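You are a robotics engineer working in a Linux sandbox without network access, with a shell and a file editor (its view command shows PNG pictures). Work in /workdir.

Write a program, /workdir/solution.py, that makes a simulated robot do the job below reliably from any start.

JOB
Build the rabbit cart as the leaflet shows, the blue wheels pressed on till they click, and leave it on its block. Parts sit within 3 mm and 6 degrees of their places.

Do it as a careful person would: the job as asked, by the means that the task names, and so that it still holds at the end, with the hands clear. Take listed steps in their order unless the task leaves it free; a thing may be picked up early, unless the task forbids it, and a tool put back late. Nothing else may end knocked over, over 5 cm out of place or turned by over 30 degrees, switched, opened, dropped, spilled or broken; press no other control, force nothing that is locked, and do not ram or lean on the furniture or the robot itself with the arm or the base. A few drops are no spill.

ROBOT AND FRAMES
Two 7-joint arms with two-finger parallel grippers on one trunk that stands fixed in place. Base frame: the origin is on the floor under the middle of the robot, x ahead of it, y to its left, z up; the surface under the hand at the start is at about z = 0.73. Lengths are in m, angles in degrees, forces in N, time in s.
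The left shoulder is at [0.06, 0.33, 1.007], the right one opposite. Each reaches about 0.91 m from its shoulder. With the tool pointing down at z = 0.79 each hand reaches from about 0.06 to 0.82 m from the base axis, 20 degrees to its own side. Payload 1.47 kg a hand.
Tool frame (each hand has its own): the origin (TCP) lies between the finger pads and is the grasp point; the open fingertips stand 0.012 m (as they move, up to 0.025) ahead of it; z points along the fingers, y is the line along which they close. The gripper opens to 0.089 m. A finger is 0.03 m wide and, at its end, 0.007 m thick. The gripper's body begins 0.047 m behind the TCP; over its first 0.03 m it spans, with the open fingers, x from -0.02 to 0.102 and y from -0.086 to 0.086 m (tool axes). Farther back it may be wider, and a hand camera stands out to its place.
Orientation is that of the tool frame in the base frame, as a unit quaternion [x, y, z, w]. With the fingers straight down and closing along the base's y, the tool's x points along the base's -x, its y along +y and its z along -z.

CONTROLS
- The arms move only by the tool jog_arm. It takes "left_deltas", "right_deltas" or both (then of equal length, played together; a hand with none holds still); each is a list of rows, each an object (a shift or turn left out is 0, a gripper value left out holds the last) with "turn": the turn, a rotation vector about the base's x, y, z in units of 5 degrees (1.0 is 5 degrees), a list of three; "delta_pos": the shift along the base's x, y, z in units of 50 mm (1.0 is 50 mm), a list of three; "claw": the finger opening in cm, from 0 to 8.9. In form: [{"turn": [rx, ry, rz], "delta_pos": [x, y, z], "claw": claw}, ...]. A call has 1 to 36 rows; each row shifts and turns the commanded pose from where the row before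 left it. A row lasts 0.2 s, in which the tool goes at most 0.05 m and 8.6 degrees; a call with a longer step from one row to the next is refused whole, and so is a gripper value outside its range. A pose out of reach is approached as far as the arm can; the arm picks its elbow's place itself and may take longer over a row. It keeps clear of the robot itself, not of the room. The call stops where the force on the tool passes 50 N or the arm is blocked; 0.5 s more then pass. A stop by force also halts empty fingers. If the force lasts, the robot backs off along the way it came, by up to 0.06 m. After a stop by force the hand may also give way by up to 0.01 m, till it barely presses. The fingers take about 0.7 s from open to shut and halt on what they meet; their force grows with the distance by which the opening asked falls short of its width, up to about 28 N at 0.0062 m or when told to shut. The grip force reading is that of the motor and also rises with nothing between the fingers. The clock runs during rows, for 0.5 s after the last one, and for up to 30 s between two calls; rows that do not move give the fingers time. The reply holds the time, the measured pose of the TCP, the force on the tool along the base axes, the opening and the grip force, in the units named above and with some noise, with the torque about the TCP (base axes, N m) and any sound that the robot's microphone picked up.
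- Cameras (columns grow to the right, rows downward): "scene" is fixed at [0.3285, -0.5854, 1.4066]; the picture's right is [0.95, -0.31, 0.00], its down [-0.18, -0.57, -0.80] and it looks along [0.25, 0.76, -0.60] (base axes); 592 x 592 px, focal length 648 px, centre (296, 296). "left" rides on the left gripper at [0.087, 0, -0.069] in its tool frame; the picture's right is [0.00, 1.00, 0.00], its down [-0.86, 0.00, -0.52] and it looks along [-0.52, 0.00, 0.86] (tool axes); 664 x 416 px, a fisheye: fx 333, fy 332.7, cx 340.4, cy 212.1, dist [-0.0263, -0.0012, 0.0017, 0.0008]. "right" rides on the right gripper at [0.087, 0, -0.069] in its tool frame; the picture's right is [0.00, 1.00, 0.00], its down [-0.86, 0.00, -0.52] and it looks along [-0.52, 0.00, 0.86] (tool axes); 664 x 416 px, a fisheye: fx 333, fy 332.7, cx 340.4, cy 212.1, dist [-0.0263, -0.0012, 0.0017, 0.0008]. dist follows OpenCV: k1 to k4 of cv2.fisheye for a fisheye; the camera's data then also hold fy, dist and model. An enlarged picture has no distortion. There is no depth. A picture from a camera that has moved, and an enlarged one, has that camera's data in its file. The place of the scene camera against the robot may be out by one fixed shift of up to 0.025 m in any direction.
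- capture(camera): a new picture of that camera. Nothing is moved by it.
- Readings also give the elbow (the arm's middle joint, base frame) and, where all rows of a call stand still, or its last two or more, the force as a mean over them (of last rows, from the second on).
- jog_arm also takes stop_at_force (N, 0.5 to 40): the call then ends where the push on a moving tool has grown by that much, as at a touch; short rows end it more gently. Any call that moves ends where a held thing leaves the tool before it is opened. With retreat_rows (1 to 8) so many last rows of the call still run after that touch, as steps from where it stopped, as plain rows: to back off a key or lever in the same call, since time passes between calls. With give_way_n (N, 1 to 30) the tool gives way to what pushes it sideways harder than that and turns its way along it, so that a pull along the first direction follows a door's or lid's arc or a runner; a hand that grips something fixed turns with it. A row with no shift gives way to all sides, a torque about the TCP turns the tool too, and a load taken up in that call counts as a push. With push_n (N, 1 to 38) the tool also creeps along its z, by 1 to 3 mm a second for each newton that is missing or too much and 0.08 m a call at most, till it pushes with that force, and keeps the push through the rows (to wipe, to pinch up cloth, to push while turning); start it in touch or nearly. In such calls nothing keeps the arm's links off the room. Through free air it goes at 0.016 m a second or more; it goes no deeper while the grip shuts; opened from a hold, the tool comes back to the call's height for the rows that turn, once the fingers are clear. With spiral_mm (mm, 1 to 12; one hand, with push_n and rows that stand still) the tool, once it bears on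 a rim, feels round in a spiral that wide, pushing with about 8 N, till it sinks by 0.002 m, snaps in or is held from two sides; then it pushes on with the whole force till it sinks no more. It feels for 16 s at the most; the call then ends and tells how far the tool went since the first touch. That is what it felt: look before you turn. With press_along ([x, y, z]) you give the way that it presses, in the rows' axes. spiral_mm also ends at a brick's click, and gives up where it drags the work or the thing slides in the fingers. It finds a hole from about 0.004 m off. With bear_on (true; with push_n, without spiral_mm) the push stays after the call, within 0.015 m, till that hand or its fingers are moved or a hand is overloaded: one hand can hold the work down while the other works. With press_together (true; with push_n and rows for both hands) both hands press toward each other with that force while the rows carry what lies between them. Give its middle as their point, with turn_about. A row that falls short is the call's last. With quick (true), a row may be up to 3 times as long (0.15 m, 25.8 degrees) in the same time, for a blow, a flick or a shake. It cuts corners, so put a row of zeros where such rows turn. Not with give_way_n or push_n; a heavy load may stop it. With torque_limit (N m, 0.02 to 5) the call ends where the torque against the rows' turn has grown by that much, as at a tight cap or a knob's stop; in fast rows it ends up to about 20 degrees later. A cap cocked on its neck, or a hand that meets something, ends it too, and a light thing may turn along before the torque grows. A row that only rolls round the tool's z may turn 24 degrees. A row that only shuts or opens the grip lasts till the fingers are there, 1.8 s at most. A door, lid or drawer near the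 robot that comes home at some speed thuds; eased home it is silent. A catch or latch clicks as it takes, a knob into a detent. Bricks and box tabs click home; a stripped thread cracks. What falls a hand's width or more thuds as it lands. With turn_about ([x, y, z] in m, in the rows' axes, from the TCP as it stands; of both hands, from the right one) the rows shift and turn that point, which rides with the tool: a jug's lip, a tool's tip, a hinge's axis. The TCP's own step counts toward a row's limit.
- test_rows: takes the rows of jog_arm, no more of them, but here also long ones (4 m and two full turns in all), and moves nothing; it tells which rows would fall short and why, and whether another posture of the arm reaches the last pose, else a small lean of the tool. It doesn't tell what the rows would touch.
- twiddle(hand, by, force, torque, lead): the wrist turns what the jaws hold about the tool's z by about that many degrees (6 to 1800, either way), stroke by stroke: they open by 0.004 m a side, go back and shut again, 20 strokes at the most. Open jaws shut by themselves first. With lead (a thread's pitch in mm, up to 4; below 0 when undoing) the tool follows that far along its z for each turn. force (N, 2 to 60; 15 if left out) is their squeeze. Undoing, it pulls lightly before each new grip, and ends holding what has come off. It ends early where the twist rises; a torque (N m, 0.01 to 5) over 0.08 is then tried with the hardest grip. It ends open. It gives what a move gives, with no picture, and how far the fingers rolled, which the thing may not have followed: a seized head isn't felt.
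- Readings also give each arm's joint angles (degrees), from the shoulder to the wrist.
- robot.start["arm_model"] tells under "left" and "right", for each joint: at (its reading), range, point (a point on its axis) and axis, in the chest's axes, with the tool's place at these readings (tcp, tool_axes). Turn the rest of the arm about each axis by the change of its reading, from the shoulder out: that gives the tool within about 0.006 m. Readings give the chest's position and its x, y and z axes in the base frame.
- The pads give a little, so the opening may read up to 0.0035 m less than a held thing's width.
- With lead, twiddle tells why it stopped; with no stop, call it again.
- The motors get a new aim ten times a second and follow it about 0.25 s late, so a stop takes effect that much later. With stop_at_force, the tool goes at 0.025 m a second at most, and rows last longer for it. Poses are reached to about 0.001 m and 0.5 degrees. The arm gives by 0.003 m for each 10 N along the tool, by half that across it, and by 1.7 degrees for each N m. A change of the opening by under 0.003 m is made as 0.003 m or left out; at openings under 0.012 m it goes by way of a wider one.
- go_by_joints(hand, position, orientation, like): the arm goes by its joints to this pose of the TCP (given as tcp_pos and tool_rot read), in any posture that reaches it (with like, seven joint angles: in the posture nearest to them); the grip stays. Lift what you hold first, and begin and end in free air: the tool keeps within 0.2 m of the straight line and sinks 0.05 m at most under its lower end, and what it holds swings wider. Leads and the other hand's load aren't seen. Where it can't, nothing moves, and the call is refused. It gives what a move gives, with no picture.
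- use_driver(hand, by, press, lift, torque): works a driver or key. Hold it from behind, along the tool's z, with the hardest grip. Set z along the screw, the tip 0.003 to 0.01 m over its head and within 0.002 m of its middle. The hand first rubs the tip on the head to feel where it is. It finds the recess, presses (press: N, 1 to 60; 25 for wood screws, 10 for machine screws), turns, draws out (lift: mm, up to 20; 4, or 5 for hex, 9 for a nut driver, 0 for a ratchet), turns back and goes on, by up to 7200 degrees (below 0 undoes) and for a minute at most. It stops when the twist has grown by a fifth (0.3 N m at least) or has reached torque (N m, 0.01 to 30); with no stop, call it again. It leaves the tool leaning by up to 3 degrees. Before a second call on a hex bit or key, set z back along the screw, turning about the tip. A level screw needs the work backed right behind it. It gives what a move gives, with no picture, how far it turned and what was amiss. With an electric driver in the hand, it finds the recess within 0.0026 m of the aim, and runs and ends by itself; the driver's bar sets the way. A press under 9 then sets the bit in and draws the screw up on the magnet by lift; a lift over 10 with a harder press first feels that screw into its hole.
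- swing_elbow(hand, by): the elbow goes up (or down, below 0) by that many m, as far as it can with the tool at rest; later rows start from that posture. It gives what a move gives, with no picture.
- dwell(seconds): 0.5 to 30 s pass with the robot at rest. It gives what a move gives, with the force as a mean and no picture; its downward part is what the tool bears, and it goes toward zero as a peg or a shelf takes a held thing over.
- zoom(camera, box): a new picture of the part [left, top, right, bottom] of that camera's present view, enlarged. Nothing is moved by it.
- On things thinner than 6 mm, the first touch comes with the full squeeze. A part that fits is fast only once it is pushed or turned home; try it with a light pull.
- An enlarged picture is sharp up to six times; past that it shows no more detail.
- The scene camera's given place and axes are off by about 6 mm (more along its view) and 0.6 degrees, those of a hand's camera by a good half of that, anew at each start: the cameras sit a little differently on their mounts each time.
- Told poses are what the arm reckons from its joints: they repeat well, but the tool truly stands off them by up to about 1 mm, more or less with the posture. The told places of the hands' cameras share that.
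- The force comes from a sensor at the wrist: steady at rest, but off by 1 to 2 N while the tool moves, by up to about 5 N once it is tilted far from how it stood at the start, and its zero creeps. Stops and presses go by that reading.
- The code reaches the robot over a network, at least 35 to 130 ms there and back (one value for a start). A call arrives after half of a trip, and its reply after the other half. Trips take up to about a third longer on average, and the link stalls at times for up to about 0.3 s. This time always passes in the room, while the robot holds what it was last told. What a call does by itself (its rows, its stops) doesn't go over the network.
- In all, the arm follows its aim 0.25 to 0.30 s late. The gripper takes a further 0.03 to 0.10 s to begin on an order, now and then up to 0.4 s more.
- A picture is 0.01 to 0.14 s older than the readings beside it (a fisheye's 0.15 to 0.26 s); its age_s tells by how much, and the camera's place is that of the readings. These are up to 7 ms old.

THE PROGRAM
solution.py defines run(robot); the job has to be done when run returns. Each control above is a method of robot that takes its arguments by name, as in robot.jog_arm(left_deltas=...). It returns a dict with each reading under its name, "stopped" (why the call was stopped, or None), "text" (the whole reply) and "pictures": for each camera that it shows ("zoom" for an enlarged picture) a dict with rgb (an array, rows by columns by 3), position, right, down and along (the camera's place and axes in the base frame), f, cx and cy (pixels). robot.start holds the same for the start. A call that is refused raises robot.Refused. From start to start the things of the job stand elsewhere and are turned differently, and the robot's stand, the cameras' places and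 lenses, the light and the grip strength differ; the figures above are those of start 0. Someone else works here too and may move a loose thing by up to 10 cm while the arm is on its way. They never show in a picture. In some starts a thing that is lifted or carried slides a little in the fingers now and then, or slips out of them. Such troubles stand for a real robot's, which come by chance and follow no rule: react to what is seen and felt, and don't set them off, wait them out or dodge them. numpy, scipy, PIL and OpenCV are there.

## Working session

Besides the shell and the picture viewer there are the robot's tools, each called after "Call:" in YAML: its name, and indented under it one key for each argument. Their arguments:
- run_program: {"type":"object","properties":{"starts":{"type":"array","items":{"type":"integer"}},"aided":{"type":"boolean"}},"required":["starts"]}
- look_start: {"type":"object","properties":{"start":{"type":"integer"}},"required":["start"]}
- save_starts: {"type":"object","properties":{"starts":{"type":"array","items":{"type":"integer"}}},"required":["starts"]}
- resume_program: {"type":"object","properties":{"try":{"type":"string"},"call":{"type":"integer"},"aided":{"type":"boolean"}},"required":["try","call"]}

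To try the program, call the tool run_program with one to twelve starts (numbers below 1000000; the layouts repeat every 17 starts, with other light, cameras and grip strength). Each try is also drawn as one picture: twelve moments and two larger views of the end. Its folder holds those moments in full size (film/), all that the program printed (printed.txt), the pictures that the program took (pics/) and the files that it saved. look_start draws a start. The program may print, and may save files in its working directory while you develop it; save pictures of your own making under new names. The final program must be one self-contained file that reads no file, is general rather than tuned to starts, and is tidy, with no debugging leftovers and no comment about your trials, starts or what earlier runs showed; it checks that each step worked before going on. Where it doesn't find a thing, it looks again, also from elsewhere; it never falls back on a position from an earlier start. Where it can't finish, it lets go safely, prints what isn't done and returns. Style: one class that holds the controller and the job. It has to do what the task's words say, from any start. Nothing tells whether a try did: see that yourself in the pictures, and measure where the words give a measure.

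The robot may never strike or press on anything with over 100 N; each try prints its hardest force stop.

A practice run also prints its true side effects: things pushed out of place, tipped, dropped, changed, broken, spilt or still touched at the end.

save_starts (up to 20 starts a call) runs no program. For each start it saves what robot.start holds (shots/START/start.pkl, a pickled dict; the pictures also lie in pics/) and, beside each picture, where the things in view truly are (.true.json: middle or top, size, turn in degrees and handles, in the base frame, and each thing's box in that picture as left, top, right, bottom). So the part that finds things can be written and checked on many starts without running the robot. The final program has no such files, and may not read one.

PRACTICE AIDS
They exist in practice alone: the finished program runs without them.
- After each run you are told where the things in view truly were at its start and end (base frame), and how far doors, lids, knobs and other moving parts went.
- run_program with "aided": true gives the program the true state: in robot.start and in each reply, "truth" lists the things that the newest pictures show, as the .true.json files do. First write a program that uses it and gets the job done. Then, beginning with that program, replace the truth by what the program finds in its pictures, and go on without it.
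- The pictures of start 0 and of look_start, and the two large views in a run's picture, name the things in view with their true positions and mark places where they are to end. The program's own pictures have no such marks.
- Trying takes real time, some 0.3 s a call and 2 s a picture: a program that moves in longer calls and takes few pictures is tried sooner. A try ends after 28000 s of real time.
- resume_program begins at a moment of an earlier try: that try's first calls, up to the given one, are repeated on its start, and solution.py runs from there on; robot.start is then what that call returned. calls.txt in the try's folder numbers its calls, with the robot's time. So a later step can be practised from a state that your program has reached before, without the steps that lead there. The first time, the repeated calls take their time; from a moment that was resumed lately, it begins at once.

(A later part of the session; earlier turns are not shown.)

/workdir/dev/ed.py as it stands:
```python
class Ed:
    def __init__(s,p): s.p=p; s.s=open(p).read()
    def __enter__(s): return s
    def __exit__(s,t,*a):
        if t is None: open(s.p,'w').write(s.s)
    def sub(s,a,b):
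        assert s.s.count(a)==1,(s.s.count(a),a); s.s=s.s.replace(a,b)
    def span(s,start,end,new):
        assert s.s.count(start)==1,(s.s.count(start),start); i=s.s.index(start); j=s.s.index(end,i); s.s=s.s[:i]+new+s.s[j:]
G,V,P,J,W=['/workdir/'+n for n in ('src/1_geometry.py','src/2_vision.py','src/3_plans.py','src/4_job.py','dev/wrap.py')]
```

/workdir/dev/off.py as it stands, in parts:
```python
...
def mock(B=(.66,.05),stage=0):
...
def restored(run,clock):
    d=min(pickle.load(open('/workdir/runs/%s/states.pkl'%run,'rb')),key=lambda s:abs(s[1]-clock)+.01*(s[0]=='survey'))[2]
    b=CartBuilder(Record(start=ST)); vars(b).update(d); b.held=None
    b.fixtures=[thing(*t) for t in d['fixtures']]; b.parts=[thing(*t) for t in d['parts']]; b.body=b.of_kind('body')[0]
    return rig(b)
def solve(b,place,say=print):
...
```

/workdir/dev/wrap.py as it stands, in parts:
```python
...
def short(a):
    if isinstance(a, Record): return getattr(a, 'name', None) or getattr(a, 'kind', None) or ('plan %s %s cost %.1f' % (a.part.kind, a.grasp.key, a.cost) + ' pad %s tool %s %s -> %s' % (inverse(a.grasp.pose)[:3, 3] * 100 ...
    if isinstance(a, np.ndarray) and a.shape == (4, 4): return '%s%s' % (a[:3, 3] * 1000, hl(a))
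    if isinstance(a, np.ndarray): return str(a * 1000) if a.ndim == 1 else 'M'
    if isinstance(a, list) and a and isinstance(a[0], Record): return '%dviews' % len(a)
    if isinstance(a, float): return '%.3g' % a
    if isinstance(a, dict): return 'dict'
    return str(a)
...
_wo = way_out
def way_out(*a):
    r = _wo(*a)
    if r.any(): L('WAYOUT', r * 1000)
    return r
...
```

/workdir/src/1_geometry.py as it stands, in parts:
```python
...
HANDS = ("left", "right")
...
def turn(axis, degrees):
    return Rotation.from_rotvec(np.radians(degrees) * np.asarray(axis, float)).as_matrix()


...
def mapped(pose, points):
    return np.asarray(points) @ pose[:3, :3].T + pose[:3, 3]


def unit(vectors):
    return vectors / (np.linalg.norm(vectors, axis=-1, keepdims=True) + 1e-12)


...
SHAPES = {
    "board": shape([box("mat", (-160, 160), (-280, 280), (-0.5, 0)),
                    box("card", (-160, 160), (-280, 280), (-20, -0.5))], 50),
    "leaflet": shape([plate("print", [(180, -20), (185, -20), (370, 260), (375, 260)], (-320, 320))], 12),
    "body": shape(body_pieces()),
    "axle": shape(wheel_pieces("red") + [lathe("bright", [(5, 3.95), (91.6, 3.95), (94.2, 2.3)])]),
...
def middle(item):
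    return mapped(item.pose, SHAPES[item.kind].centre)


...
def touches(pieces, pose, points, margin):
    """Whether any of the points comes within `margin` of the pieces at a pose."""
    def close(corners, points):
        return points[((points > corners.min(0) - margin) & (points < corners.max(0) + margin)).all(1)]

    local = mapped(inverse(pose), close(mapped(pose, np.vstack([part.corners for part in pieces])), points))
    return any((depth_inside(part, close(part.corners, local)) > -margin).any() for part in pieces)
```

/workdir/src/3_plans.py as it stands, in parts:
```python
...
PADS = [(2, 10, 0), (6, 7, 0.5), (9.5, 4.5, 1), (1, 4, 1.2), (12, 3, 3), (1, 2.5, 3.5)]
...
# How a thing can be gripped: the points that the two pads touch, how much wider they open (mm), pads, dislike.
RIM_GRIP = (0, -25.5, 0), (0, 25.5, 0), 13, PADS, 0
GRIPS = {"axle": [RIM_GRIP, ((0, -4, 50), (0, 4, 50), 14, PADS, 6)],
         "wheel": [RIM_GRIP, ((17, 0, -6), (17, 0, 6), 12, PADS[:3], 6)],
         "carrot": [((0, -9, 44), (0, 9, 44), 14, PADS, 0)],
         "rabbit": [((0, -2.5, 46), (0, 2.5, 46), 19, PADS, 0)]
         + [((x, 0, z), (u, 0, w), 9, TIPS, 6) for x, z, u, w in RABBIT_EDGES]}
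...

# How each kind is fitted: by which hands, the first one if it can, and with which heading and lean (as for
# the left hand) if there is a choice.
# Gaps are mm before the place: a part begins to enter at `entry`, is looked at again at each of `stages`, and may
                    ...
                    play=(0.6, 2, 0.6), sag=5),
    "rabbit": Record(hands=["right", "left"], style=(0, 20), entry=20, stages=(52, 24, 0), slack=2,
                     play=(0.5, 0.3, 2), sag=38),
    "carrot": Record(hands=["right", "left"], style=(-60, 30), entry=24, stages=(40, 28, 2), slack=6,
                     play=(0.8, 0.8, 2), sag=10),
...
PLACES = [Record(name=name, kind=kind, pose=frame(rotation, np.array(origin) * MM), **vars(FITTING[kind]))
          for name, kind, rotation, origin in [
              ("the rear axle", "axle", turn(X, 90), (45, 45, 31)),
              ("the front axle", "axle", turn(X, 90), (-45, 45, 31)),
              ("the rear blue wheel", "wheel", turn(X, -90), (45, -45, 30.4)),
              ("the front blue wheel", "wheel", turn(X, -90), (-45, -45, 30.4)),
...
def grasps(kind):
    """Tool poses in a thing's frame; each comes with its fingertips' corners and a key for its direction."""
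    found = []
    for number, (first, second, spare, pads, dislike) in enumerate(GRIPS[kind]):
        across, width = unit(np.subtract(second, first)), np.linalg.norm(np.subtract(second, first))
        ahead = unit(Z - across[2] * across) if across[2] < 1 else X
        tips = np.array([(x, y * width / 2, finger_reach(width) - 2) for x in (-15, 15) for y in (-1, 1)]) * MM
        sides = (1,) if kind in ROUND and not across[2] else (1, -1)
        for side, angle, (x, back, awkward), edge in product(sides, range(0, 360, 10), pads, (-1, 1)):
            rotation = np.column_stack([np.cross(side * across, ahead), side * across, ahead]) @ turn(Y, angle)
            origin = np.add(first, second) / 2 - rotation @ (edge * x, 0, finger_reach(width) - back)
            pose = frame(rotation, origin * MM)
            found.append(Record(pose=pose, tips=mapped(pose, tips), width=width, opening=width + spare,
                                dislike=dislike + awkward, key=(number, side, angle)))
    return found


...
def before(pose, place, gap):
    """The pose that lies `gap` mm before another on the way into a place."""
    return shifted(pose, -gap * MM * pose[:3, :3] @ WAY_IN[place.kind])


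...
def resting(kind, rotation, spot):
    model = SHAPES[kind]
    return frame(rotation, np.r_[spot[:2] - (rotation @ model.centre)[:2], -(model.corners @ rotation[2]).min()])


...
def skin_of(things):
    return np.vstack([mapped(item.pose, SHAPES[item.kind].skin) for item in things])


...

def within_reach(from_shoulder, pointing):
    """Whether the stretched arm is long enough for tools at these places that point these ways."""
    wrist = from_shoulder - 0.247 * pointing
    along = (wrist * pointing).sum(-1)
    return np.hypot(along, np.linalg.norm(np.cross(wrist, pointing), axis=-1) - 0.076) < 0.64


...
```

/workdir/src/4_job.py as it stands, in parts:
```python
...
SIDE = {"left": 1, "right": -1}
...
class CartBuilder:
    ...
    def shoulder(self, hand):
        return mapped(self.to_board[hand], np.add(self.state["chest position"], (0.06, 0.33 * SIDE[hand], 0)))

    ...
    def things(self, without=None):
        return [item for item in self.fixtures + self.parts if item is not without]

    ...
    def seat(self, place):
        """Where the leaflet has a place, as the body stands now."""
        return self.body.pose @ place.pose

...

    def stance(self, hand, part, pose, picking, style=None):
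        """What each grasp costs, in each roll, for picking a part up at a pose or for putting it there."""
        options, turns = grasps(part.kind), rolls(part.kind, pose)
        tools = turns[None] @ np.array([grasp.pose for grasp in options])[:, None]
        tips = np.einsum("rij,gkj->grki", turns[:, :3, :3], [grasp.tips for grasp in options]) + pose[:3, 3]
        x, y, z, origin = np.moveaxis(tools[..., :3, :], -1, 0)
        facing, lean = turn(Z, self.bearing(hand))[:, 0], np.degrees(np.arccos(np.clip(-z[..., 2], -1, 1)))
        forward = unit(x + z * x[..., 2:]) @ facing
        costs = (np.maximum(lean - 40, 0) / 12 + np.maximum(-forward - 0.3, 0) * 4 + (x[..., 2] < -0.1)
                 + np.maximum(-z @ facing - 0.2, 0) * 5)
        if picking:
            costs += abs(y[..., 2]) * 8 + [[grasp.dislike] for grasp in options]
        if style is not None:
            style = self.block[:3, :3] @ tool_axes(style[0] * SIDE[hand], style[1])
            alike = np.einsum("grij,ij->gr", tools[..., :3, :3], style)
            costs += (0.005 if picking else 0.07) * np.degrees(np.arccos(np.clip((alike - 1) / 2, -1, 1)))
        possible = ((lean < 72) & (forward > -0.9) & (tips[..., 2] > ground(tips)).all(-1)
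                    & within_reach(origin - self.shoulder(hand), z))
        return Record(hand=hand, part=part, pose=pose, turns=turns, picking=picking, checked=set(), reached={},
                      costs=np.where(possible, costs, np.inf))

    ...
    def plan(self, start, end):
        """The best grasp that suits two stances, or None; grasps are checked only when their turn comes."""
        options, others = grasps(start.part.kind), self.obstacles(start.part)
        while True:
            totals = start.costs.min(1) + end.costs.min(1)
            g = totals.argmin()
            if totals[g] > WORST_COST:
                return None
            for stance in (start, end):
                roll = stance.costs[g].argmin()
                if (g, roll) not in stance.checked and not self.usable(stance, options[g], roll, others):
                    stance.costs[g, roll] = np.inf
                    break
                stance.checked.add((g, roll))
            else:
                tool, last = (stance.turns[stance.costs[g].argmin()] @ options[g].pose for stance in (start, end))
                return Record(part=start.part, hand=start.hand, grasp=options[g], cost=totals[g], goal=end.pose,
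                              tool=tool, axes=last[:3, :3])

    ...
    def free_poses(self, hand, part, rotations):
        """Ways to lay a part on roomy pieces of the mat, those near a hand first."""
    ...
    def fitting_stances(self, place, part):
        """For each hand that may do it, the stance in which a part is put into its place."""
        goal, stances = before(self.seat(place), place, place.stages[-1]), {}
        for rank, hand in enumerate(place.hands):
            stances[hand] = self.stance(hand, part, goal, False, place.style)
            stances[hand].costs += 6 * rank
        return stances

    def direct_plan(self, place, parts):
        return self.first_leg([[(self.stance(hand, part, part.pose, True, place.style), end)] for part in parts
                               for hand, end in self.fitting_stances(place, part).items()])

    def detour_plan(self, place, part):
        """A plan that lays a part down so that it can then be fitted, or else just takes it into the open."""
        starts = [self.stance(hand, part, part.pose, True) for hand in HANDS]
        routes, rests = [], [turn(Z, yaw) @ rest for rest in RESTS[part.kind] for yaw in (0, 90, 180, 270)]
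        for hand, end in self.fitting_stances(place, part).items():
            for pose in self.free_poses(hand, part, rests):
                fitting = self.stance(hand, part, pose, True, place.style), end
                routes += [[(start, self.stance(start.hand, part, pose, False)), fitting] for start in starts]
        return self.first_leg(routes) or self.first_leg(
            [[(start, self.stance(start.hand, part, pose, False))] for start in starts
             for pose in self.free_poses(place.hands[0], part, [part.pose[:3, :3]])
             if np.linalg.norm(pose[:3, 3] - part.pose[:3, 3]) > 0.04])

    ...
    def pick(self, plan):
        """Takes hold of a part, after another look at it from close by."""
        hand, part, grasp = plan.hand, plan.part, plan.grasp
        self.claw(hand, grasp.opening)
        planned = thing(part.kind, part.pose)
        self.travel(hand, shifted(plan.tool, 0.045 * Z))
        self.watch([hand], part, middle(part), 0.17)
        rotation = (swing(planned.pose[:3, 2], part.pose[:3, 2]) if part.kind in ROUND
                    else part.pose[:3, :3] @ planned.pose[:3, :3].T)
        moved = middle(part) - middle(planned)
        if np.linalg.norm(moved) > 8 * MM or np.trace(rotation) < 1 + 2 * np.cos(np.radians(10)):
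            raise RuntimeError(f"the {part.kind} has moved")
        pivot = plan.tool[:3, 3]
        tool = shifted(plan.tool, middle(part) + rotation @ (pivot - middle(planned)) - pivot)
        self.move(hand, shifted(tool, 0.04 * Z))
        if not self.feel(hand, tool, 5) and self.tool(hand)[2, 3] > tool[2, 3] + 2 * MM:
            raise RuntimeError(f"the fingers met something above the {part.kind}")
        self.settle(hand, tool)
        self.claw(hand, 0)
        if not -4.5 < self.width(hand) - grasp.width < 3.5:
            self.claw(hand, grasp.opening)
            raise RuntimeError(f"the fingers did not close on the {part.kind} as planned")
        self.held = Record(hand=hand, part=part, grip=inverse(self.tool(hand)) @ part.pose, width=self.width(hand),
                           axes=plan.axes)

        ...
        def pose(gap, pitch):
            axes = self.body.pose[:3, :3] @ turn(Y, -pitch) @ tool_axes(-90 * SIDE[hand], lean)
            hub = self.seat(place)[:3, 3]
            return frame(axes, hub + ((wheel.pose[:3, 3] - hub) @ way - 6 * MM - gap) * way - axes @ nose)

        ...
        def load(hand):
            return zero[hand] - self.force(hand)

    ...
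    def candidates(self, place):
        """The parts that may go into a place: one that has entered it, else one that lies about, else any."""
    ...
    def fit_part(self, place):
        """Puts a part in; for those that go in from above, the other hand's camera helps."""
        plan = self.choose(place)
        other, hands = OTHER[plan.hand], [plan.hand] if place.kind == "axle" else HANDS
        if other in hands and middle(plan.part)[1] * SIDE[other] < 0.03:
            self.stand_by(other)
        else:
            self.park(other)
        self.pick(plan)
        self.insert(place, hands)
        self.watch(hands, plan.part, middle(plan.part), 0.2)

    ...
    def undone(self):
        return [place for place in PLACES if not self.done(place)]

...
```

```bash
cd /workdir; cat > /tmp/e.py <<'E'
exec(open('/workdir/dev/ed.py').read())
with Ed(J) as e:
    e.sub("for grasp in options]\n        if style", "for grasp in options]\n            costs += np.linalg.norm(pose[:2, 3] - self.block[:2, 3])\n        if style")
E
python /tmp/e.py
cat > /tmp/t.py <<'E'
__name__='x'
exec(open('/workdir/dev/off.py').read())
for run in ('034_start35','033_start16','033_start3','033_start7','033_start13','033_start19','033_start11'):
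    S=pickle.load(open(f'/workdir/runs/{run}/states.pkl','rb')); seen=set()
    for (n0,c0,_),(name,clock,d) in zip(S[1:],S[2:]):
        if n0!='survey' or name=='survey': continue
        b=restored(run,clock)
        for place in b.undone():
            if place.kind=='body': continue
            try: parts=b.candidates(place)
            except RuntimeError as e: print(e); break
            key=tuple(np.round(parts[0].pose[:2,3]*50))
            if key in seen: continue
            holders=[i.pose[:2,3] for i in b.fixtures if i.kind==place.kind+' holder']
            if len(parts)>1 or (min(np.linalg.norm(parts[0].pose[:2,3]-h) for h in holders)<.002 and abs(parts[0].pose[2,2]-(place.kind in('rabbit','carrot')))<.1): continue
            seen.add(key)
            print(run,clock,place.name,[(np.round(p.pose[:3,3]*1000),np.round(p.pose[:3,2],2),np.round(p.pose[2,1],2)) for p in parts]); solve(b,place); break
E
python /tmp/t.py 2>&1 | cut -c1-220
```

```text
034_start35 393.3 the rabbit [(array([-80., -87.,   2.]), array([0.73, 0.68, 0.02]), np.float64(-1.0))]
   detour left rabbit (8, 1, 90) cost 8.5 pad [ 39. -19.  17.] tool [-48. -59.  20.] (h-164 l2,-0) -> (h-27 l0,0) goal [ 36. 119.   3.] z[-1.  0.  0.] out [-21.  12.  25.] 14.1s 85
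   direct right rabbit (1, -1, 140) cost 18.1 pad [ 38. -22.  86.] tool [-56. 113.  29.] (h-10 l-8,-49) -> (h-93 l40,8) goal [15. -0. 50.] z[-0.  0.  1.] out [0. 0. 0.] 0.3s 2
033_start16 121.4 the rear axle [(array([30., 65., 26.]), array([-0.73, -0.64, -0.24]), np.float64(-0.95))]
   detour None out None 14.0s 0
033_start16 208.6 the front axle [(array([31., 64., 26.]), array([-0.74, -0.62, -0.24]), np.float64(-0.95))]
   detour None out None 14.8s 0
033_start3 124.7 the rear axle [(array([36., 77., 27.]), array([-0.7 , -0.68, -0.24]), np.float64(-0.72))]
   direct left axle (0, 1, 310) cost 3.1 pad [ 9.  0. 18.] tool [47. 89. 38.] (h-141 l-24,13) -> (h-90 l-40,0) goal [90. 48. 31.] z[-0. -1.  0.] out [-10.  18.   8.] 0.8s 2
033_start3 201.7 the rear axle [(array([ 14., 212.,  26.]), array([ 0.27, -0.93, -0.25]), np.float64(0.95))]
   direct left axle (0, 1, 300) cost 2.3 pad [ 9.  0. 18.] tool [ 11. 226.  41.] (h-74 l-15,-4) -> (h-93 l-30,-9) goal [108.  48.  25.] z[-0. -1.  0.] out [0. 0. 0.] 0.6s 5
033_start3 611.4 the second carrot [(array([ -17., -242.,    0.]), array([0.15, 0.15, 0.98]), np.float64(0.06))]
   direct right carrot (0, 1, 220) cost 2.4 pad [-29.   0.  54.] tool [ -16. -242.   62.] (h49 l21,-17) -> (h57 l34,-10) goal [106. -15.  42.] z[ 0.2 -0.   1. ] out [0. 0. 0.] 0.4s 3
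033_start7 163.1 the front axle [(array([-105.,  238.,   34.]), array([-0.  , -0.99, -0.14]), np.float64(-0.15))]
   direct left axle (0, 1, 310) cost 1.3 pad [ 9.  0. 18.] tool [-104.  256.   44.] (h-90 l-32,0) -> (h-90 l-40,0) goal [ 0. 48. 31.] z[-0. -1.  0.] out [0. 0. 0.] 0.4s 3
033_start7 268.2 the rear blue wheel [(array([ 60., -55.,  26.]), array([-0.34,  0.88, -0.34]), np.float64(0.91))]
   detour None out None 12.6s 0
033_start7 742.8 the rabbit [(array([-104., -205.,    6.]), array([-0.02, -1.  , -0.02]), np.float64(1.0))]
   detour right rabbit (1, 1, 90) cost 7.9 pad [80. 22. 23.] tool [-111. -288.   28.] (h98 l2,5) -> (h-80 l0,0) goal [-9. 89.  3.] z[0. 1. 0.] out [0. 0. 0.] 16.0s 136
   direct left rabbit (1, -1, 220) cost 24.4 pad [-38. -22.  86.] tool [ -3. 181.  29.] (h100 l-49,-8) -> (h-86 l-40,8) goal [15. -0. 50.] z[ 0. -0.  1.] out [0. 0. 0.] 0.5s 7
033_start7 1003.2 the second carrot [(array([ 119., -148.,    8.]), array([0.89, 0.46, 0.02]), np.float64(-0.75))]
   detour right carrot (0, 1, 290) cost 1.8 pad [-51.   0.   5.] tool [ 160. -127.   31.] (h28 l10,-19) -> (h-90 l-20,-0) goal [-40. -53.   9.] z[ 0. -1.  0.] out [0. 0. 0.] 6.4s 55
   direct right carrot (0, 1, 250) cost 11.3 pad [-42.   0.  37.] tool [ -40. -105.   30.] (h-90 l20,0) -> (h60 l61,-35) goal [ 85. -15.  48.] z[ 0. -0.  1.] out [0. 0. 0.] 0.4s 4
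033_start13 116.1 the rear axle [(array([ 26., 164.,   6.]), array([-0., -0.,  1.]), np.float64(-0.0))]
   detour left axle (0, 1, 240) cost 7.1 pad [-12.   0.  19.] tool [ 32. 173.  26.] (h-120 l-52,30) -> (h-90 l44,0) goal [-25. 238.  27.] z[ 0.  -1.  -0.3] out [0. 0. 0.] 10.5s 45
   direct left axle (0, 1, 310) cost 1.3 pad [ 9.  0. 18.] tool [-25. 254.  39.] (h-90 l-25,-0) -> (h-90 l-40,0) goal [90. 48. 31.] z[-0. -1.  0.] out [0. 0. 0.] 0.4s 3
033_start13 196.9 the front axle [(array([ 38., 156.,   6.]), array([-0., -0.,  1.]), np.float64(-0.0))]
   detour left axle (0, 1, 240) cost 7.1 pad [-12.   0.  19.] tool [ 43. 165.  26.] (h-120 l-52,30) -> (h-90 l44,0) goal [ 50. 253.  27.] z[ 0.  -1.  -0.3] out [0. 0. 0.] 11.8s 49
   direct left axle (0, 1, 310) cost 1.3 pad [ 9.  0. 18.] tool [ 50. 269.  39.] (h-90 l-25,-0) -> (h-90 l-40,0) goal [ 0. 48. 31.] z[-0. -1.  0.] out [0. 0. 0.] 0.4s 3
033_start13 411.5 the front blue wheel [(array([  1., -83.,  26.]), array([0.22, 0.98, 0.  ]), np.float64(-0.66))]
   direct right wheel (0, 1, 310) cost 1.2 pad [ 9.  0. 18.] tool [  -3. -101.   34.] (h77 l39,-9) -> (h90 l40,-0) goal [ -0. -46.  30.] z[0. 1. 0.] out [0. 0. 0.] 0.4s 3
033_start13 552.4 the rabbit [(array([ -52., -102.,    3.]), array([0.02, 1.  , 0.01]), np.float64(-1.0))]
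   detour right rabbit (2, 1, 270) cost 7.3 pad [-0.  0. 23.] tool [ -52. -103.   26.] (h89 l0,-0) -> (h0 l0,0) goal [ -56. -149.    3.] z[ 1. -0.  0.] out [0. 0. 0.] 14.1s 87
   direct right rabbit (1, 1, 240) cost 18.5 pad [-56.  22.  64.] tool [  27. -141.   30.] (h-10 l5,30) -> (h84 l60,5) goal [15.  1. 50.] z[-0. -0.  1.] out [0. 0. 0.] 0.2s 2
033_start19 174.6 the front axle [(array([-104.,  237.,   34.]), array([-0.01, -0.99, -0.13]), np.float64(-0.56))]
   direct left axle (0, 1, 310) cost 1.4 pad [ 9.  0. 18.] tool [-104.  255.   44.] (h-90 l-32,0) -> (h-91 l-40,1) goal [-1. 49. 31.] z[-0. -1.  0.] out [0. 0. 0.] 0.2s 3
033_start19 369.8 the front blue wheel [(array([-105., -150.,   12.]), array([ 0.  , -0.23,  0.97]), np.float64(-0.14))]
   detour left wheel (0, 1, 130) cost 2.5 pad [ 9.  0. 18.] tool [-103. -147.   32.] (h81 l-36,8) -> (h-90 l-40,-0) goal [-25. 195.  26.] z[0. 1. 0.] out [0. 0. 0.] 7.1s 40
   direct right wheel (0, 1, 310) cost 2.7 pad [ 9.  0. 18.] tool [-26. 176.  33.] (h94 l40,-8) -> (h90 l40,0) goal [ -1. -46.  30.] z[-0.  1. -0.] out [0. 0. 0.] 0.4s 2
033_start19 578.8 the rabbit [(array([ -66., -127.,    3.]), array([0.08, 0.99, 0.13]), np.float64(-0.98))]
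   detour right rabbit (4, -1, 110) cost 8.6 pad [15. 14. 31.] tool [ -58. -103.   30.] (h-69 l-11,-1) -> (h25 l8,-18) goal [  36. -151.    3.] z[-1.  0.  0.] out [0. 0. 0.] 14.3s 91
   direct right rabbit (1, -1, 140) cost 18.6 pad [ 38. -22.  86.] tool [ -56. -157.   29.] (h-10 l-8,-49) -> (h-94 l40,8) goal [14.  0. 50.] z[-0.  0.  1.] out [0. 0. 0.] 0.5s 7
033_start19 677.2 the rabbit [(array([ 11., -94.,   3.]), array([ 0.14, -0.99,  0.04]), np.float64(-1.0))]
   direct right rabbit (1, 1, 240) cost 18.7 pad [-57.  22.  63.] tool [  27. -175.   33.] (h-91 l28,-5) -> (h84 l60,5) goal [14.  0. 50.] z[-0.  0.  1.] out [0. 0. 0.] 0.2s 2
033_start19 892.7 the second carrot [(array([  58., -112.,    9.]), array([-0.49,  0.87,  0.01]), np.float64(-0.47))]
   detour right carrot (0, 1, 290) cost 5.1 pad [-53.   0.   7.] tool [ 31. -73.  34.] (h121 l23,2) -> (h-90 l-20,-0) goal [ -40. -143.    9.] z[ 0. -1.  0.] out [8. 0. 8.] 3.9s 17
   direct right carrot (0, 1, 250) cost 11.3 pad [-42.   0.  37.] tool [ -40. -195.   30.] (h-90 l20,0) -> (h60 l61,-35) goal [ 82. -15.  48.] z[-0. -0.  1.] out [0. 0. 0.] 0.4s 5
033_start11 161.9 the front axle [(array([-19., 181.,  27.]), array([-0.55, -0.8 , -0.25]), np.float64(0.16))]
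   direct left axle (0, 1, 310) cost 1.4 pad [ 9.  0. 18.] tool [-10. 194.  39.] (h-124 l-21,15) -> (h-90 l-40,0) goal [ 1. 48. 31.] z[-0. -1. -0.] out [0. 0. 0.] 0.3s 3
033_start11 602.8 the front blue wheel [(array([  8., -29.,  24.]), array([-0.85, -0.48,  0.22]), np.float64(0.64))]
   detour None out None 10.0s 0
033_start11 687.8 the front blue wheel [(array([  0., -44.,  30.]), array([-0.01, -1.  , -0.01]), np.float64(0.68))]
   detour None out None 13.8s 0
033_start11 732.5 the rabbit [(array([-23., -66.,   1.]), array([0.04, 0.27, 0.96]), np.float64(-0.27))]
   direct right rabbit (1, 1, 210) cost 14.6 pad [-31.  22.  91.] tool [-27. -56.  98.] (h77 l15,6) -> (h87 l30,9) goal [16.  0. 50.] z[-0.  0.  1.] out [0. 0. 0.] 0.6s 4
033_start11 858.1 the second carrot [(array([ 67., -60.,  -0.]), array([0.  , 0.01, 1.  ]), np.float64(-0.0))]
   direct right carrot (0, 1, 200) cost 1.6 pad [-9.  0. 59.] tool [ 62. -70.  58.] (h60 l17,-10) -> (h70 l19,-7) goal [ 85. -15.  48.] z[-0.  0.  1.] out [0. 0. 0.] 0.5s 4
```

```bash
cd /workdir; cat > /tmp/e.py <<'E'
exec(open('/workdir/dev/ed.py').read())
with Ed(P) as e:
    e.span("RIM_GRIP = ", '         "carrot": [((0, -9', '''WHEEL_GRIPS = [((0, -25.5, 0), (0, 25.5, 0), 13, PADS, 0), ((0, -25.5, 0), (0, 25.5, 0), 6, PADS, 4),
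               ((17, 0, -6), (17, 0, 6), 9, PADS[:3], 6)]
GRIPS = {"axle": WHEEL_GRIPS + [((0, -4, 50), (0, 4, 50), 14, PADS[:4], 6)],
         "wheel": WHEEL_GRIPS,
''')
    e.sub("by which hands, the first one if it can, and with which heading and lean (as for\n# the left hand) if there is a choice.", "by which hands, and with which heading and lean (of the left one) by choice.")
    e.sub('hands=["right", "left"], style=(0, 20)', 'hands=HANDS, style=(0, 20)')
    e.sub('hands=["right", "left"], style=(-60, 30)', 'hands=HANDS, style=(-60, 30)')
    e.span("def within_reach(", "def way_out(", '''def wrist_of(tools):
    return tools[..., :3, 3] - 0.247 * tools[..., :3, 2]


def within_reach(shoulder, tools):
    """Whether the stretched arm is long enough for these tool poses."""
    arm, pointing = wrist_of(tools) - shoulder, tools[..., :3, 2]
    return np.hypot((arm * pointing).sum(-1), np.linalg.norm(np.cross(arm, pointing), axis=-1) - 0.076) < 0.64


''')
with Ed(J) as e:
    e.sub("x, y, z, origin = np.moveaxis(tools[..., :3, :], -1, 0)", "x, y, z = np.moveaxis(tools[..., :3, :3], -1, 0)")
    e.sub("+ np.maximum(-z @ facing - 0.2, 0) * 5)", "+ np.maximum(-z @ facing - 0.2, 0) * 5 + self.trespass(hand, tools) * 40)")
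    e.sub('''            alike = np.einsum("grij,ij->gr", tools[..., :3, :3], style)
            costs += (0.005 if picking else 0.07) * np.degrees(np.arccos(np.clip((alike - 1) / 2, -1, 1)))
''', '''            alike = (np.einsum("grij,ij->gr", tools[..., :3, :3], style) - 1) / 2
            costs += (0.005 if picking else 0.07) * np.degrees(np.arccos(np.clip(alike, 0.5, 1)))
''')
    e.sub("within_reach(origin - self.shoulder(hand), z))", "within_reach(self.shoulder(hand), tools))")
    e.sub('''    def stance(self, hand''', '''    def trespass(self, hand, tools):
        """How far a hand's wrist goes into the other hand's room."""
        return np.maximum((self.block[1, 3] - wrist_of(tools)[..., 1]) * SIDE[hand] - 0.03, 0)

    def stance(self, hand''')
    e.sub("tool=tool, axes=last[:3, :3])", "tool=tool, last=last)")
    e.sub("axes=plan.axes)", "axes=plan.last[:3, :3])")
    e.span("        goal, stances = before(", "    def direct_plan", '''        goal = before(self.seat(place), place, place.stages[-1])
        return {hand: self.stance(hand, part, goal, False, place.style) for hand in place.hands}

''')
    e.sub("self.free_poses(place.hands[0], part, [part.pose[:3, :3]])", "self.free_poses(start.hand, part, [part.pose[:3, :3]])")
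    e.sub("if other in hands and middle(plan.part)[1] * SIDE[other] < 0.03:", "if other in hands and not self.trespass(plan.hand, np.array([plan.tool, plan.last])).any():")
E
python /tmp/e.py; sed -i 's/hl(frame(a.axes))/hl(a.last)/' dev/off.py dev/wrap.py; python dev/off.py | cut -c1-130 | head -16 & python /tmp/t.py 2>&1 | cut -c1-220 > /tmp/o.txt; wait; cat /tmp/o.txt
```

```text
(0.66, 0.05)
   direct left axle (0, 1, 310) cost 1.2 pad [ 9.  0. 18.] tool [-105.  123.   33.] (h-90 l-40,-0) -> (h-90 l-40,-0) goal [90. 48.
   direct left axle (0, 1, 310) cost 1.3 pad [ 9.  0. 18.] tool [-105.  268.   33.] (h-90 l-40,-0) -> (h-90 l-40,-0) goal [ 0. 48.
   direct right wheel (0, 1, 300) cost 1.9 pad [ 9.  0. 18.] tool [-105.  -78.   36.] (h90 l30,0) -> (h90 l30,0) goal [ 90. -46.  
   direct right wheel (0, 1, 290) cost 2.7 pad [ 9.  0. 18.] tool [-105. -141.   39.] (h90 l20,0) -> (h90 l20,0) goal [  0. -46.  
   direct right rabbit (0, -1, 200) cost 0.2 pad [-18.   0.  58.] tool [-108. -195.   60.] (h0 l0,-20) -> (h0 l0,-20) goal [15.  0
   direct right carrot (0, 1, 200) cost 1.0 pad [-17.   0.  56.] tool [  58. -243.   58.] (h60 l17,-10) -> (h60 l17,-10) goal [83.
   direct right carrot (0, 1, 210) cost 1.4 pad [-23.   0.  59.] tool [ -20. -248.   62.] (h60 l26,-15) -> (h60 l26,-15) goal [ 83
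(0.76, 0)
   direct left axle (0, 1, 290) cost 5.3 pad [12.  0. 19.] tool [-105.  122.   39.] (h-90 l-20,-0) -> (h-94 l-20,-19) goal [90. 48
   direct left axle (0, 1, 310) cost 1.3 pad [ 9.  0. 18.] tool [-105.  268.   33.] (h-90 l-40,-0) -> (h-90 l-40,-0) goal [ 0. 48.
   direct right wheel (0, 1, 300) cost 4.8 pad [12.  0. 19.] tool [-105.  -81.   36.] (h90 l30,0) -> (h95 l31,-18) goal [ 90. -46.
   direct right wheel (0, 1, 290) cost 2.7 pad [ 9.  0. 18.] tool [-105. -141.   39.] (h90 l20,0) -> (h90 l20,0) goal [  0. -46.  
   direct right rabbit (0, -1, 200) cost 0.2 pad [-18.   0.  58.] tool [-108. -195.   60.] (h0 l0,-20) -> (h0 l0,-20) goal [15.  0
   direct right carrot (0, 1, 210) cost 1.4 pad [-28.   0.  56.] tool [  58. -243.   62.] (h60 l26,-15) -> (h50 l23,-19) goal [83.
   direct right carrot (0, 1, 210) cost 1.4 pad [-23.   0.  59.] tool [ -20. -248.   62.] (h60 l26,-15) -> (h60 l26,-15) goal [ 83
034_start35 393.3 the rabbit [(array([-80., -87.,   2.]), array([0.73, 0.68, 0.02]), np.float64(-1.0))]
   detour right rabbit (7, -1, 300) cost 8.8 pad [-37.  34.   7.] tool [-52. -55.  28.] (h-1 l1,-30) -> (h136 l21,22) goal [  36. -151.    3.] z[-1.  0.  0.] out [-21.  12.  25.] 13.4s 58
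   direct right rabbit (1, -1, 130) cost 14.7 pad [ 48. -22.  76.] tool [ -51. -158.   30.] (h-10 l-7,-39) -> (h-94 l50,8) goal [15. -0. 50.] z[-0.  0.  1.] out [0. 0. 0.] 0.3s 4
033_start16 121.4 the rear axle [(array([30., 65., 26.]), array([-0.73, -0.64, -0.24]), np.float64(-0.95))]
   detour None out None 26.3s 0
033_start16 208.6 the front axle [(array([31., 64., 26.]), array([-0.74, -0.62, -0.24]), np.float64(-0.95))]
   detour None out None 21.3s 0
033_start3 124.7 the rear axle [(array([36., 77., 27.]), array([-0.7 , -0.68, -0.24]), np.float64(-0.72))]
   direct left axle (0, 1, 310) cost 3.1 pad [ 9.  0. 18.] tool [47. 89. 38.] (h-141 l-24,13) -> (h-90 l-40,0) goal [90. 48. 31.] z[-0. -1.  0.] out [-10.  18.   8.] 0.7s 2
033_start3 201.7 the rear axle [(array([ 14., 212.,  26.]), array([ 0.27, -0.93, -0.25]), np.float64(0.95))]
   direct left axle (0, 1, 300) cost 2.3 pad [ 9.  0. 18.] tool [ 11. 226.  41.] (h-74 l-15,-4) -> (h-93 l-30,-9) goal [108.  48.  25.] z[-0. -1.  0.] out [0. 0. 0.] 0.6s 5
033_start3 611.4 the second carrot [(array([ -17., -242.,    0.]), array([0.15, 0.15, 0.98]), np.float64(0.06))]
   direct right carrot (0, 1, 220) cost 2.4 pad [-29.   0.  54.] tool [ -16. -242.   62.] (h49 l21,-17) -> (h57 l34,-10) goal [106. -15.  42.] z[ 0.2 -0.   1. ] out [0. 0. 0.] 0.4s 3
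033_start7 163.1 the front axle [(array([-105.,  238.,   34.]), array([-0.  , -0.99, -0.14]), np.float64(-0.15))]
   direct left axle (0, 1, 310) cost 1.3 pad [ 9.  0. 18.] tool [-104.  256.   44.] (h-90 l-32,0) -> (h-90 l-40,0) goal [ 0. 48. 31.] z[-0. -1.  0.] out [0. 0. 0.] 0.4s 3
033_start7 268.2 the rear blue wheel [(array([ 60., -55.,  26.]), array([-0.34,  0.88, -0.34]), np.float64(0.91))]
   detour None out None 21.8s 0
033_start7 742.8 the rabbit [(array([-104., -205.,    6.]), array([-0.02, -1.  , -0.02]), np.float64(1.0))]
   detour right rabbit (7, 1, 300) cost 9.1 pad [-37. -34.   7.] tool [-107. -249.   29.] (h-47 l-21,-15) -> (h134 l22,21) goal [-9. 89.  3.] z[0. 1. 0.] out [0. 0. 0.] 12.2s 94
   direct left rabbit (1, 1, 130) cost 15.6 pad [48. 22. 76.] tool [ -2. 176.  30.] (h-80 l-39,-7) -> (h95 l-50,7) goal [15. -0. 50.] z[ 0. -0.  1.] out [0. 0. 0.] 0.6s 13
033_start7 1003.2 the second carrot [(array([ 119., -148.,    8.]), array([0.89, 0.46, 0.02]), np.float64(-0.75))]
   detour right carrot (0, 1, 290) cost 1.8 pad [-51.   0.   5.] tool [ 160. -127.   31.] (h28 l10,-19) -> (h-90 l-20,-0) goal [-40. -53.   9.] z[ 0. -1.  0.] out [0. 0. 0.] 6.9s 61
   direct right carrot (0, 1, 250) cost 10.8 pad [-42.   0.  37.] tool [ -40. -105.   30.] (h-90 l20,0) -> (h60 l61,-35) goal [ 85. -15.  48.] z[ 0. -0.  1.] out [0. 0. 0.] 0.3s 6
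033_start13 116.1 the rear axle [(array([ 26., 164.,   6.]), array([-0., -0.,  1.]), np.float64(-0.0))]
   detour left axle (0, 1, 240) cost 7.1 pad [-12.   0.  19.] tool [ 32. 173.  26.] (h-120 l-52,30) -> (h-90 l44,0) goal [-25. 238.  27.] z[ 0.  -1.  -0.3] out [0. 0. 0.] 9.6s 52
   direct left axle (0, 1, 310) cost 1.3 pad [ 9.  0. 18.] tool [-25. 254.  39.] (h-90 l-25,-0) -> (h-90 l-40,0) goal [90. 48. 31.] z[-0. -1.  0.] out [0. 0. 0.] 0.4s 3
033_start13 196.9 the front axle [(array([ 38., 156.,   6.]), array([-0., -0.,  1.]), np.float64(-0.0))]
   detour left axle (0, 1, 240) cost 7.1 pad [-12.   0.  19.] tool [ 43. 165.  26.] (h-120 l-52,30) -> (h-90 l44,0) goal [ 50. 253.  27.] z[ 0.  -1.  -0.3] out [0. 0. 0.] 9.4s 58
   direct left axle (0, 1, 310) cost 1.3 pad [ 9.  0. 18.] tool [ 50. 269.  39.] (h-90 l-25,-0) -> (h-90 l-40,0) goal [ 0. 48. 31.] z[-0. -1.  0.] out [0. 0. 0.] 0.4s 3
033_start13 411.5 the front blue wheel [(array([  1., -83.,  26.]), array([0.22, 0.98, 0.  ]), np.float64(-0.66))]
   direct right wheel (0, 1, 310) cost 1.2 pad [ 9.  0. 18.] tool [  -3. -101.   34.] (h77 l39,-9) -> (h90 l40,-0) goal [ -0. -46.  30.] z[0. 1. 0.] out [0. 0. 0.] 0.4s 3
033_start13 552.4 the rabbit [(array([ -52., -102.,    3.]), array([0.02, 1.  , 0.01]), np.float64(-1.0))]
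   detour right rabbit (2, 1, 270) cost 7.3 pad [-0.  0. 23.] tool [ -52. -103.   26.] (h89 l0,-0) -> (h0 l0,0) goal [ -56. -149.    3.] z[ 1. -0.  0.] out [0. 0. 0.] 8.9s 72
   direct right rabbit (1, 1, 240) cost 16.2 pad [-56.  22.  64.] tool [  27. -141.   30.] (h-10 l5,30) -> (h84 l60,5) goal [15.  1. 50.] z[-0. -0.  1.] out [0. 0. 0.] 0.2s 2
033_start19 174.6 the front axle [(array([-104.,  237.,   34.]), array([-0.01, -0.99, -0.13]), np.float64(-0.56))]
   direct left axle (0, 1, 310) cost 1.4 pad [ 9.  0. 18.] tool [-104.  255.   44.] (h-90 l-32,0) -> (h-91 l-40,1) goal [-1. 49. 31.] z[-0. -1.  0.] out [0. 0. 0.] 0.3s 3
033_start19 369.8 the front blue wheel [(array([-105., -150.,   12.]), array([ 0.  , -0.23,  0.97]), np.float64(-0.14))]
   detour left wheel (0, 1, 130) cost 2.5 pad [ 9.  0. 18.] tool [-103. -147.   32.] (h81 l-36,8) -> (h-90 l-40,-0) goal [-25. 195.  26.] z[0. 1. 0.] out [0. 0. 0.] 9.3s 61
   direct right wheel (0, 1, 310) cost 2.7 pad [ 9.  0. 18.] tool [-26. 176.  33.] (h94 l40,-8) -> (h90 l40,0) goal [ -1. -46.  30.] z[-0.  1. -0.] out [0. 0. 0.] 0.4s 2
033_start19 578.8 the rabbit [(array([ -66., -127.,    3.]), array([0.08, 0.99, 0.13]), np.float64(-0.98))]
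   detour right rabbit (4, -1, 110) cost 8.6 pad [15. 14. 31.] tool [ -58. -103.   30.] (h-69 l-11,-1) -> (h25 l8,-18) goal [  36. -151.    3.] z[-1.  0.  0.] out [0. 0. 0.] 13.6s 80
   direct right rabbit (1, -1, 130) cost 15.1 pad [ 48. -22.  76.] tool [ -51. -158.   30.] (h-10 l-7,-39) -> (h-95 l50,7) goal [14.  0. 50.] z[-0.  0.  1.] out [0. 0. 0.] 0.4s 4
033_start19 677.2 the rabbit [(array([ 11., -94.,   3.]), array([ 0.14, -0.99,  0.04]), np.float64(-1.0))]
   direct right rabbit (1, 1, 240) cost 16.1 pad [-57.  22.  63.] tool [  27. -175.   33.] (h-91 l28,-5) -> (h84 l60,5) goal [14.  0. 50.] z[-0.  0.  1.] out [0. 0. 0.] 0.3s 2
033_start19 892.7 the second carrot [(array([  58., -112.,    9.]), array([-0.49,  0.87,  0.01]), np.float64(-0.47))]
   detour right carrot (0, 1, 290) cost 5.1 pad [-53.   0.   7.] tool [ 31. -73.  34.] (h121 l23,2) -> (h-90 l-20,-0) goal [ -40. -143.    9.] z[ 0. -1.  0.] out [8. 0. 8.] 4.2s 24
   direct right carrot (0, 1, 250) cost 10.9 pad [-42.   0.  37.] tool [ -40. -195.   30.] (h-90 l20,0) -> (h60 l61,-35) goal [ 82. -15.  48.] z[-0. -0.  1.] out [0. 0. 0.] 0.6s 10
033_start11 161.9 the front axle [(array([-19., 181.,  27.]), array([-0.55, -0.8 , -0.25]), np.float64(0.16))]
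   direct left axle (0, 1, 310) cost 1.4 pad [ 9.  0. 18.] tool [-10. 194.  39.] (h-124 l-21,15) -> (h-90 l-40,0) goal [ 1. 48. 31.] z[-0. -1. -0.] out [0. 0. 0.] 0.5s 3
033_start11 602.8 the front blue wheel [(array([  8., -29.,  24.]), array([-0.85, -0.48,  0.22]), np.float64(0.64))]
   detour None out None 20.9s 0
033_start11 687.8 the front blue wheel [(array([  0., -44.,  30.]), array([-0.01, -1.  , -0.01]), np.float64(0.68))]
   detour None out None 27.0s 0
033_start11 732.5 the rabbit [(array([-23., -66.,   1.]), array([0.04, 0.27, 0.96]), np.float64(-0.27))]
   direct left rabbit (1, -1, 180) cost 12.4 pad [ -9. -22. 101.] tool [-25. -46. 103.] (h-100 l-14,12) -> (h-90 l-0,10) goal [16.  0. 50.] z[-0.  0.  1.] out [0. 0. 0.] 0.6s 4
033_start11 858.1 the second carrot [(array([ 67., -60.,  -0.]), array([0.  , 0.01, 1.  ]), np.float64(-0.0))]
   direct right carrot (0, 1, 200) cost 1.6 pad [-9.  0. 59.] tool [ 62. -70.  58.] (h60 l17,-10) -> (h70 l19,-7) goal [ 85. -15.  48.] z[-0.  0.  1.] out [0. 0. 0.] 1.1s 6
```

```bash
cd /workdir; cat > /tmp/e.py <<'E'
exec(open('/workdir/dev/ed.py').read())
with Ed(P) as e:
    e.sub("if across[2] < 1 else X", "if across[2] < 0.99 else X")
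    e.sub("14, PADS, 0)],\n", "14, PADS, 0), ((0, -6, 68), (0, 6, 68), 12, PADS, 3)],\n")
with Ed(J) as e:
    e.span('''        """How far a hand's wrist goes''', "    def stance", '''        """How far a hand, or its wrist, goes into the other hand's room."""
        sideways = (np.array([tools[..., 1, 3], wrist_of(tools)[..., 1]]) - self.block[1, 3]) * SIDE[hand]
        return np.maximum(-sideways.min(0) - 0.04, 0)

''')
    e.sub('''    def stance(self, hand, part, pose, picking, style=None):
        """What each grasp costs, in each roll, for picking a part up at a pose or for putting it there."""
''','''    def stance(self, hand, part, pose, picking, style=None):
        """What each grasp costs, in each roll, for picking a part up at a pose or for putting it there.

        A style is given for fitting the part; the other hand helps with that and needs its room.
        """
''')
    e.sub("        forward = unit(x + z * x[..., 2:]) @ facing\n", "        forward, trespass = unit(x + z * x[..., 2:]) @ facing, self.trespass(hand, tools)\n")
    e.sub("self.trespass(hand, tools) * 40)", "trespass * 30)")
    e.sub("np.clip(alike, 0.5, 1)))\n", "np.clip(alike, 0.5, 1)))\n            costs[trespass > 0.02] = np.inf\n")
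E
python /tmp/e.py
cat > dev/rnd.py <<'E'
__name__='x'
exec(open('/workdir/dev/off.py').read())
kinds=sys.argv[1].split(','); N=int(sys.argv[2]); rng=np.random.default_rng(int(sys.argv[3]))
LAY=[(.66,.05),(.66,-.1),(.76,0),(.71,.05),(.66,0),(.56,-.05),(.56,-.1),(.61,0),(.61,.05)]
R={'axle':[turn(X,104.5)]*3+[np.eye(3)],'wheel':[turn(X,-90),turn(X,-90),np.eye(3),turn(X,180)],'carrot':[turn(X,90)],'rabbit':[turn(X,90),turn(X,-90)]}
for kind in kinds:
  ok=0
  for n in range(N):
    stage=rng.choice([i for i,p in enumerate(PLACES) if p.kind==kind]); B=LAY[rng.integers(len(LAY))]; b=mock(B,stage); place=PLACES[stage]
    part=b.parts[(1,2,4,3,None,5,7,6)[stage]]; a=middle(part); z=mapped(before(b.seat(place),place,place.stages[0]),SHAPES[kind].centre)
    while True:
        spot=a+(z-a)*rng.random()+rng.normal(0,.025,3); rot=turn(Z,rng.normal(0,35) if kind in('axle','wheel') else rng.random()*360)@R[kind][rng.integers(len(R[kind]))]
        part.pose=resting(kind,rot,spot); sk=skin_of([part])
        if abs(sk[:,0]).max()<.16 and abs(sk[:,1]).max()<.28 and not any(touches(i.pieces,i.pose,sk,0) for i in b.things(part)[1:]): break
    p0=part.pose; out=[]; t0=time.time(); b.candidates=lambda pl:[part]
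    r=solve(b,place,lambda *a:out.append(' '.join(map(str,a)))); ok+=r is not None
    print(kind,B,stage,np.round(p0[:3,3]*1000),np.round(p0[:3,2],1),'ny %.0f'%p0[2,1],'OK' if r else 'FAIL',len(out),' | '.join(' '.join(o.split()[:8]).replace(kind,'') for o in out),'%.0fs'%(time.time()-t0),flush=True)
  print(kind,ok,'/',N)
E
python /tmp/t.py 2>&1 | cut -c1-220 > /tmp/o.txt & python dev/rnd.py rabbit 20 0 | cut -c1-200; wait; grep -A2 -E "start16 121|start7 268|start7 1003|start19 369|start19 892" /tmp/o.txt
```

```text
rabbit (0.61, 0) 5 [ -81. -179.    3.] [0.5 0.9 0. ] ny -1 OK 2 detour right  (1, 1, 270) cost 7.2 | direct right  (1, 1, 240) cost 16.2 13s
rabbit (0.66, 0) 5 [ -34. -131.    3.] [-0.  1.  0.] ny -1 OK 2 detour right  (4, -1, 90) cost 7.2 | direct right  (1, -1, 130) cost 15.3 10s
rabbit (0.71, 0.05) 5 [-70. -74.   3.] [ 0.9 -0.4  0. ] ny -1 OK 2 detour right  (1, -1, 90) cost 8.6 | direct right  (1, -1, 130) cost 15.4 7s
rabbit (0.61, 0.05) 5 [-33. -19.   3.] [ 0.2 -1.   0. ] ny -1 OK 1 direct right  (1, -1, 130) cost 15.7 1s
rabbit (0.71, 0.05) 5 [ -28. -122.    3.] [-0.4  0.9  0. ] ny 1 OK 2 detour left  (4, 1, 90) cost 8.6 | direct left  (1, 1, 130) cost 14.9 11s
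rabbit (0.76, 0) 5 [-59. -67.   3.] [ 1.  -0.1  0. ] ny 1 OK 2 detour left  (2, -1, 270) cost 9.5 | direct left  (1, 1, 140) cost 15.2 10s
rabbit (0.56, -0.1) 5 [   5. -100.    3.] [-0.2 -1.   0. ] ny -1 OK 1 direct right  (1, -1, 110) cost 16.8 1s
rabbit (0.56, -0.1) 5 [ -80. -112.    3.] [1.  0.1 0. ] ny 1 OK 2 detour left  (3, -1, 270) cost 9.2 | direct left  (1, -1, 230) cost 15.5 8s
rabbit (0.76, 0) 5 [-76. -49.   3.] [0.9 0.4 0. ] ny -1 OK 2 detour right  (3, 1, 270) cost 8.2 | direct right  (1, -1, 110) cost 16.8 6s
rabbit (0.56, -0.05) 5 [ -69. -147.    3.] [0.5 0.9 0. ] ny 1 OK 2 detour left  (1, -1, 270) cost 8.4 | direct left  (1, -1, 230) cost 15.6 9s
rabbit (0.61, 0) 5 [-50. -15.   3.] [ 0.4 -0.9  0. ] ny 1 OK 2 detour left  (9, 1, 90) cost 8.8 | direct left  (1, 1, 130) cost 15.4 11s
rabbit (0.71, 0.05) 5 [ -79. -109.    3.] [ 0.9 -0.5  0. ] ny -1 OK 1 direct right  (1, 1, 250) cost 16.2 0s
rabbit (0.61, 0.05) 5 [-66.  40.   3.] [ 0.8 -0.6  0. ] ny 1 OK 2 detour left  (2, -1, 270) cost 8.1 | direct left  (1, 1, 130) cost 15.3 14s
rabbit (0.56, -0.1) 5 [-61. -51.   3.] [ 0.5 -0.8  0. ] ny -1 OK 1 direct right  (1, -1, 130) cost 15.2 0s
rabbit (0.76, 0) 5 [-18. -78.   3.] [-0.5  0.9  0. ] ny -1 OK 2 detour right  (9, -1, 110) cost 8.1 | direct right  (1, -1, 130) cost 15.0 10s
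rabbit (0.61, 0) 5 [-76. -65.   3.] [ 1.  -0.3  0. ] ny -1 OK 2 detour right  (6, 1, 270) cost 7.3 | direct right  (1, 1, 240) cost 16.2 10s
rabbit (0.61, 0.05) 5 [-47. -78.   3.] [ 0.4 -0.9  0. ] ny 1 OK 2 detour left  (6, 1, 90) cost 8.7 | direct left  (1, 1, 130) cost 15.2 12s
rabbit (0.66, 0) 5 [-16. -98.   3.] [-0.4 -0.9  0. ] ny 1 OK 2 detour left  (2, 1, 90) cost 9.1 | direct left  (1, 1, 130) cost 15.3 12s
rabbit (0.76, 0) 5 [  -0. -100.    3.] [-0.9 -0.5  0. ] ny -1 OK 1 direct right  (1, -1, 120) cost 15.8 1s
rabbit (0.56, -0.05) 5 [-81. -77.   3.] [ 0.9 -0.3  0. ] ny 1 OK 2 detour left  (2, -1, 310) cost 9.3 | direct left  (1, -1, 230) cost 15.6 13s
rabbit 20 / 20
033_start16 121.4 the rear axle [(array([30., 65., 26.]), array([-0.73, -0.64, -0.24]), np.float64(-0.95))]
   detour left axle (2, 1, 170) cost 9.0 pad [12.  0. 37.] tool [ 8. 79. 56.] (h-51 l-6,-23) -> (h-0 l14,-0) goal [-10. 163.  27.] z[ 0.  -1.  -0.3] out [-10.  18.   8.] 31.3s 25
   direct left axle (0, 1, 310) cost 1.3 pad [ 9.  0. 18.] tool [-10. 179.  39.] (h-90 l-25,-0) -> (h-90 l-40,-0) goal [90. 48. 31.] z[ 0. -1.  0.] out [0. 0. 0.] 0.4s 3
--
033_start7 268.2 the rear blue wheel [(array([ 60., -55.,  26.]), array([-0.34,  0.88, -0.34]), np.float64(0.91))]
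   detour None out None 24.5s 0
033_start7 742.8 the rabbit [(array([-104., -205.,    6.]), array([-0.02, -1.  , -0.02]), np.float64(1.0))]
--
033_start7 1003.2 the second carrot [(array([ 119., -148.,    8.]), array([0.89, 0.46, 0.02]), np.float64(-0.75))]
   detour right carrot (0, 1, 290) cost 1.8 pad [-51.   0.   5.] tool [ 160. -127.   31.] (h28 l10,-19) -> (h-90 l-20,-0) goal [  80. -128.    9.] z[ 0. -1.  0.] out [0. 0. 0.] 5.3s 43
   direct right carrot (1, 1, 220) cost 7.5 pad [-34.   0.  72.] tool [  80. -205.   29.] (h-90 l50,0) -> (h60 l35,-20) goal [ 85. -15.  48.] z[ 0. -0.  1.] out [0. 0. 0.] 0.3s 7
--
033_start19 369.8 the front blue wheel [(array([-105., -150.,   12.]), array([ 0.  , -0.23,  0.97]), np.float64(-0.14))]
   detour right wheel (0, 1, 240) cost 3.7 pad [-9.  0. 18.] tool [-106. -143.   31.] (h-81 l-46,-10) -> (h-90 l30,-0) goal [ -10. -150.   26.] z[-0. -1.  0.] out [0. 0. 0.] 10.3s 38
   direct right wheel (0, 1, 290) cost 3.5 pad [ 9.  0. 18.] tool [ -10. -135.   39.] (h-90 l-20,0) -> (h90 l20,0) goal [ -1. -46.  30.] z[-0.  1. -0.] out [0. 0. 0.] 0.6s 5
--
033_start19 892.7 the second carrot [(array([  58., -112.,    9.]), array([-0.49,  0.87,  0.01]), np.float64(-0.47))]
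   detour right carrot (0, 1, 70) cost 6.7 pad [53.  0.  7.] tool [ 31. -73.  34.] (h-59 l23,2) -> (h2 l10,20) goal [  -3. -180.    9.] z[-1.  0.  0.] out [8. 0. 8.] 6.9s 23
   direct right carrot (1, 1, 220) cost 9.3 pad [-34.   0.  72.] tool [ -80. -180.   29.] (h-180 l-0,-50) -> (h60 l35,-20) goal [ 82. -15.  48.] z[-0. -0.  1.] out [0. 0. 0.] 0.5s 7
```

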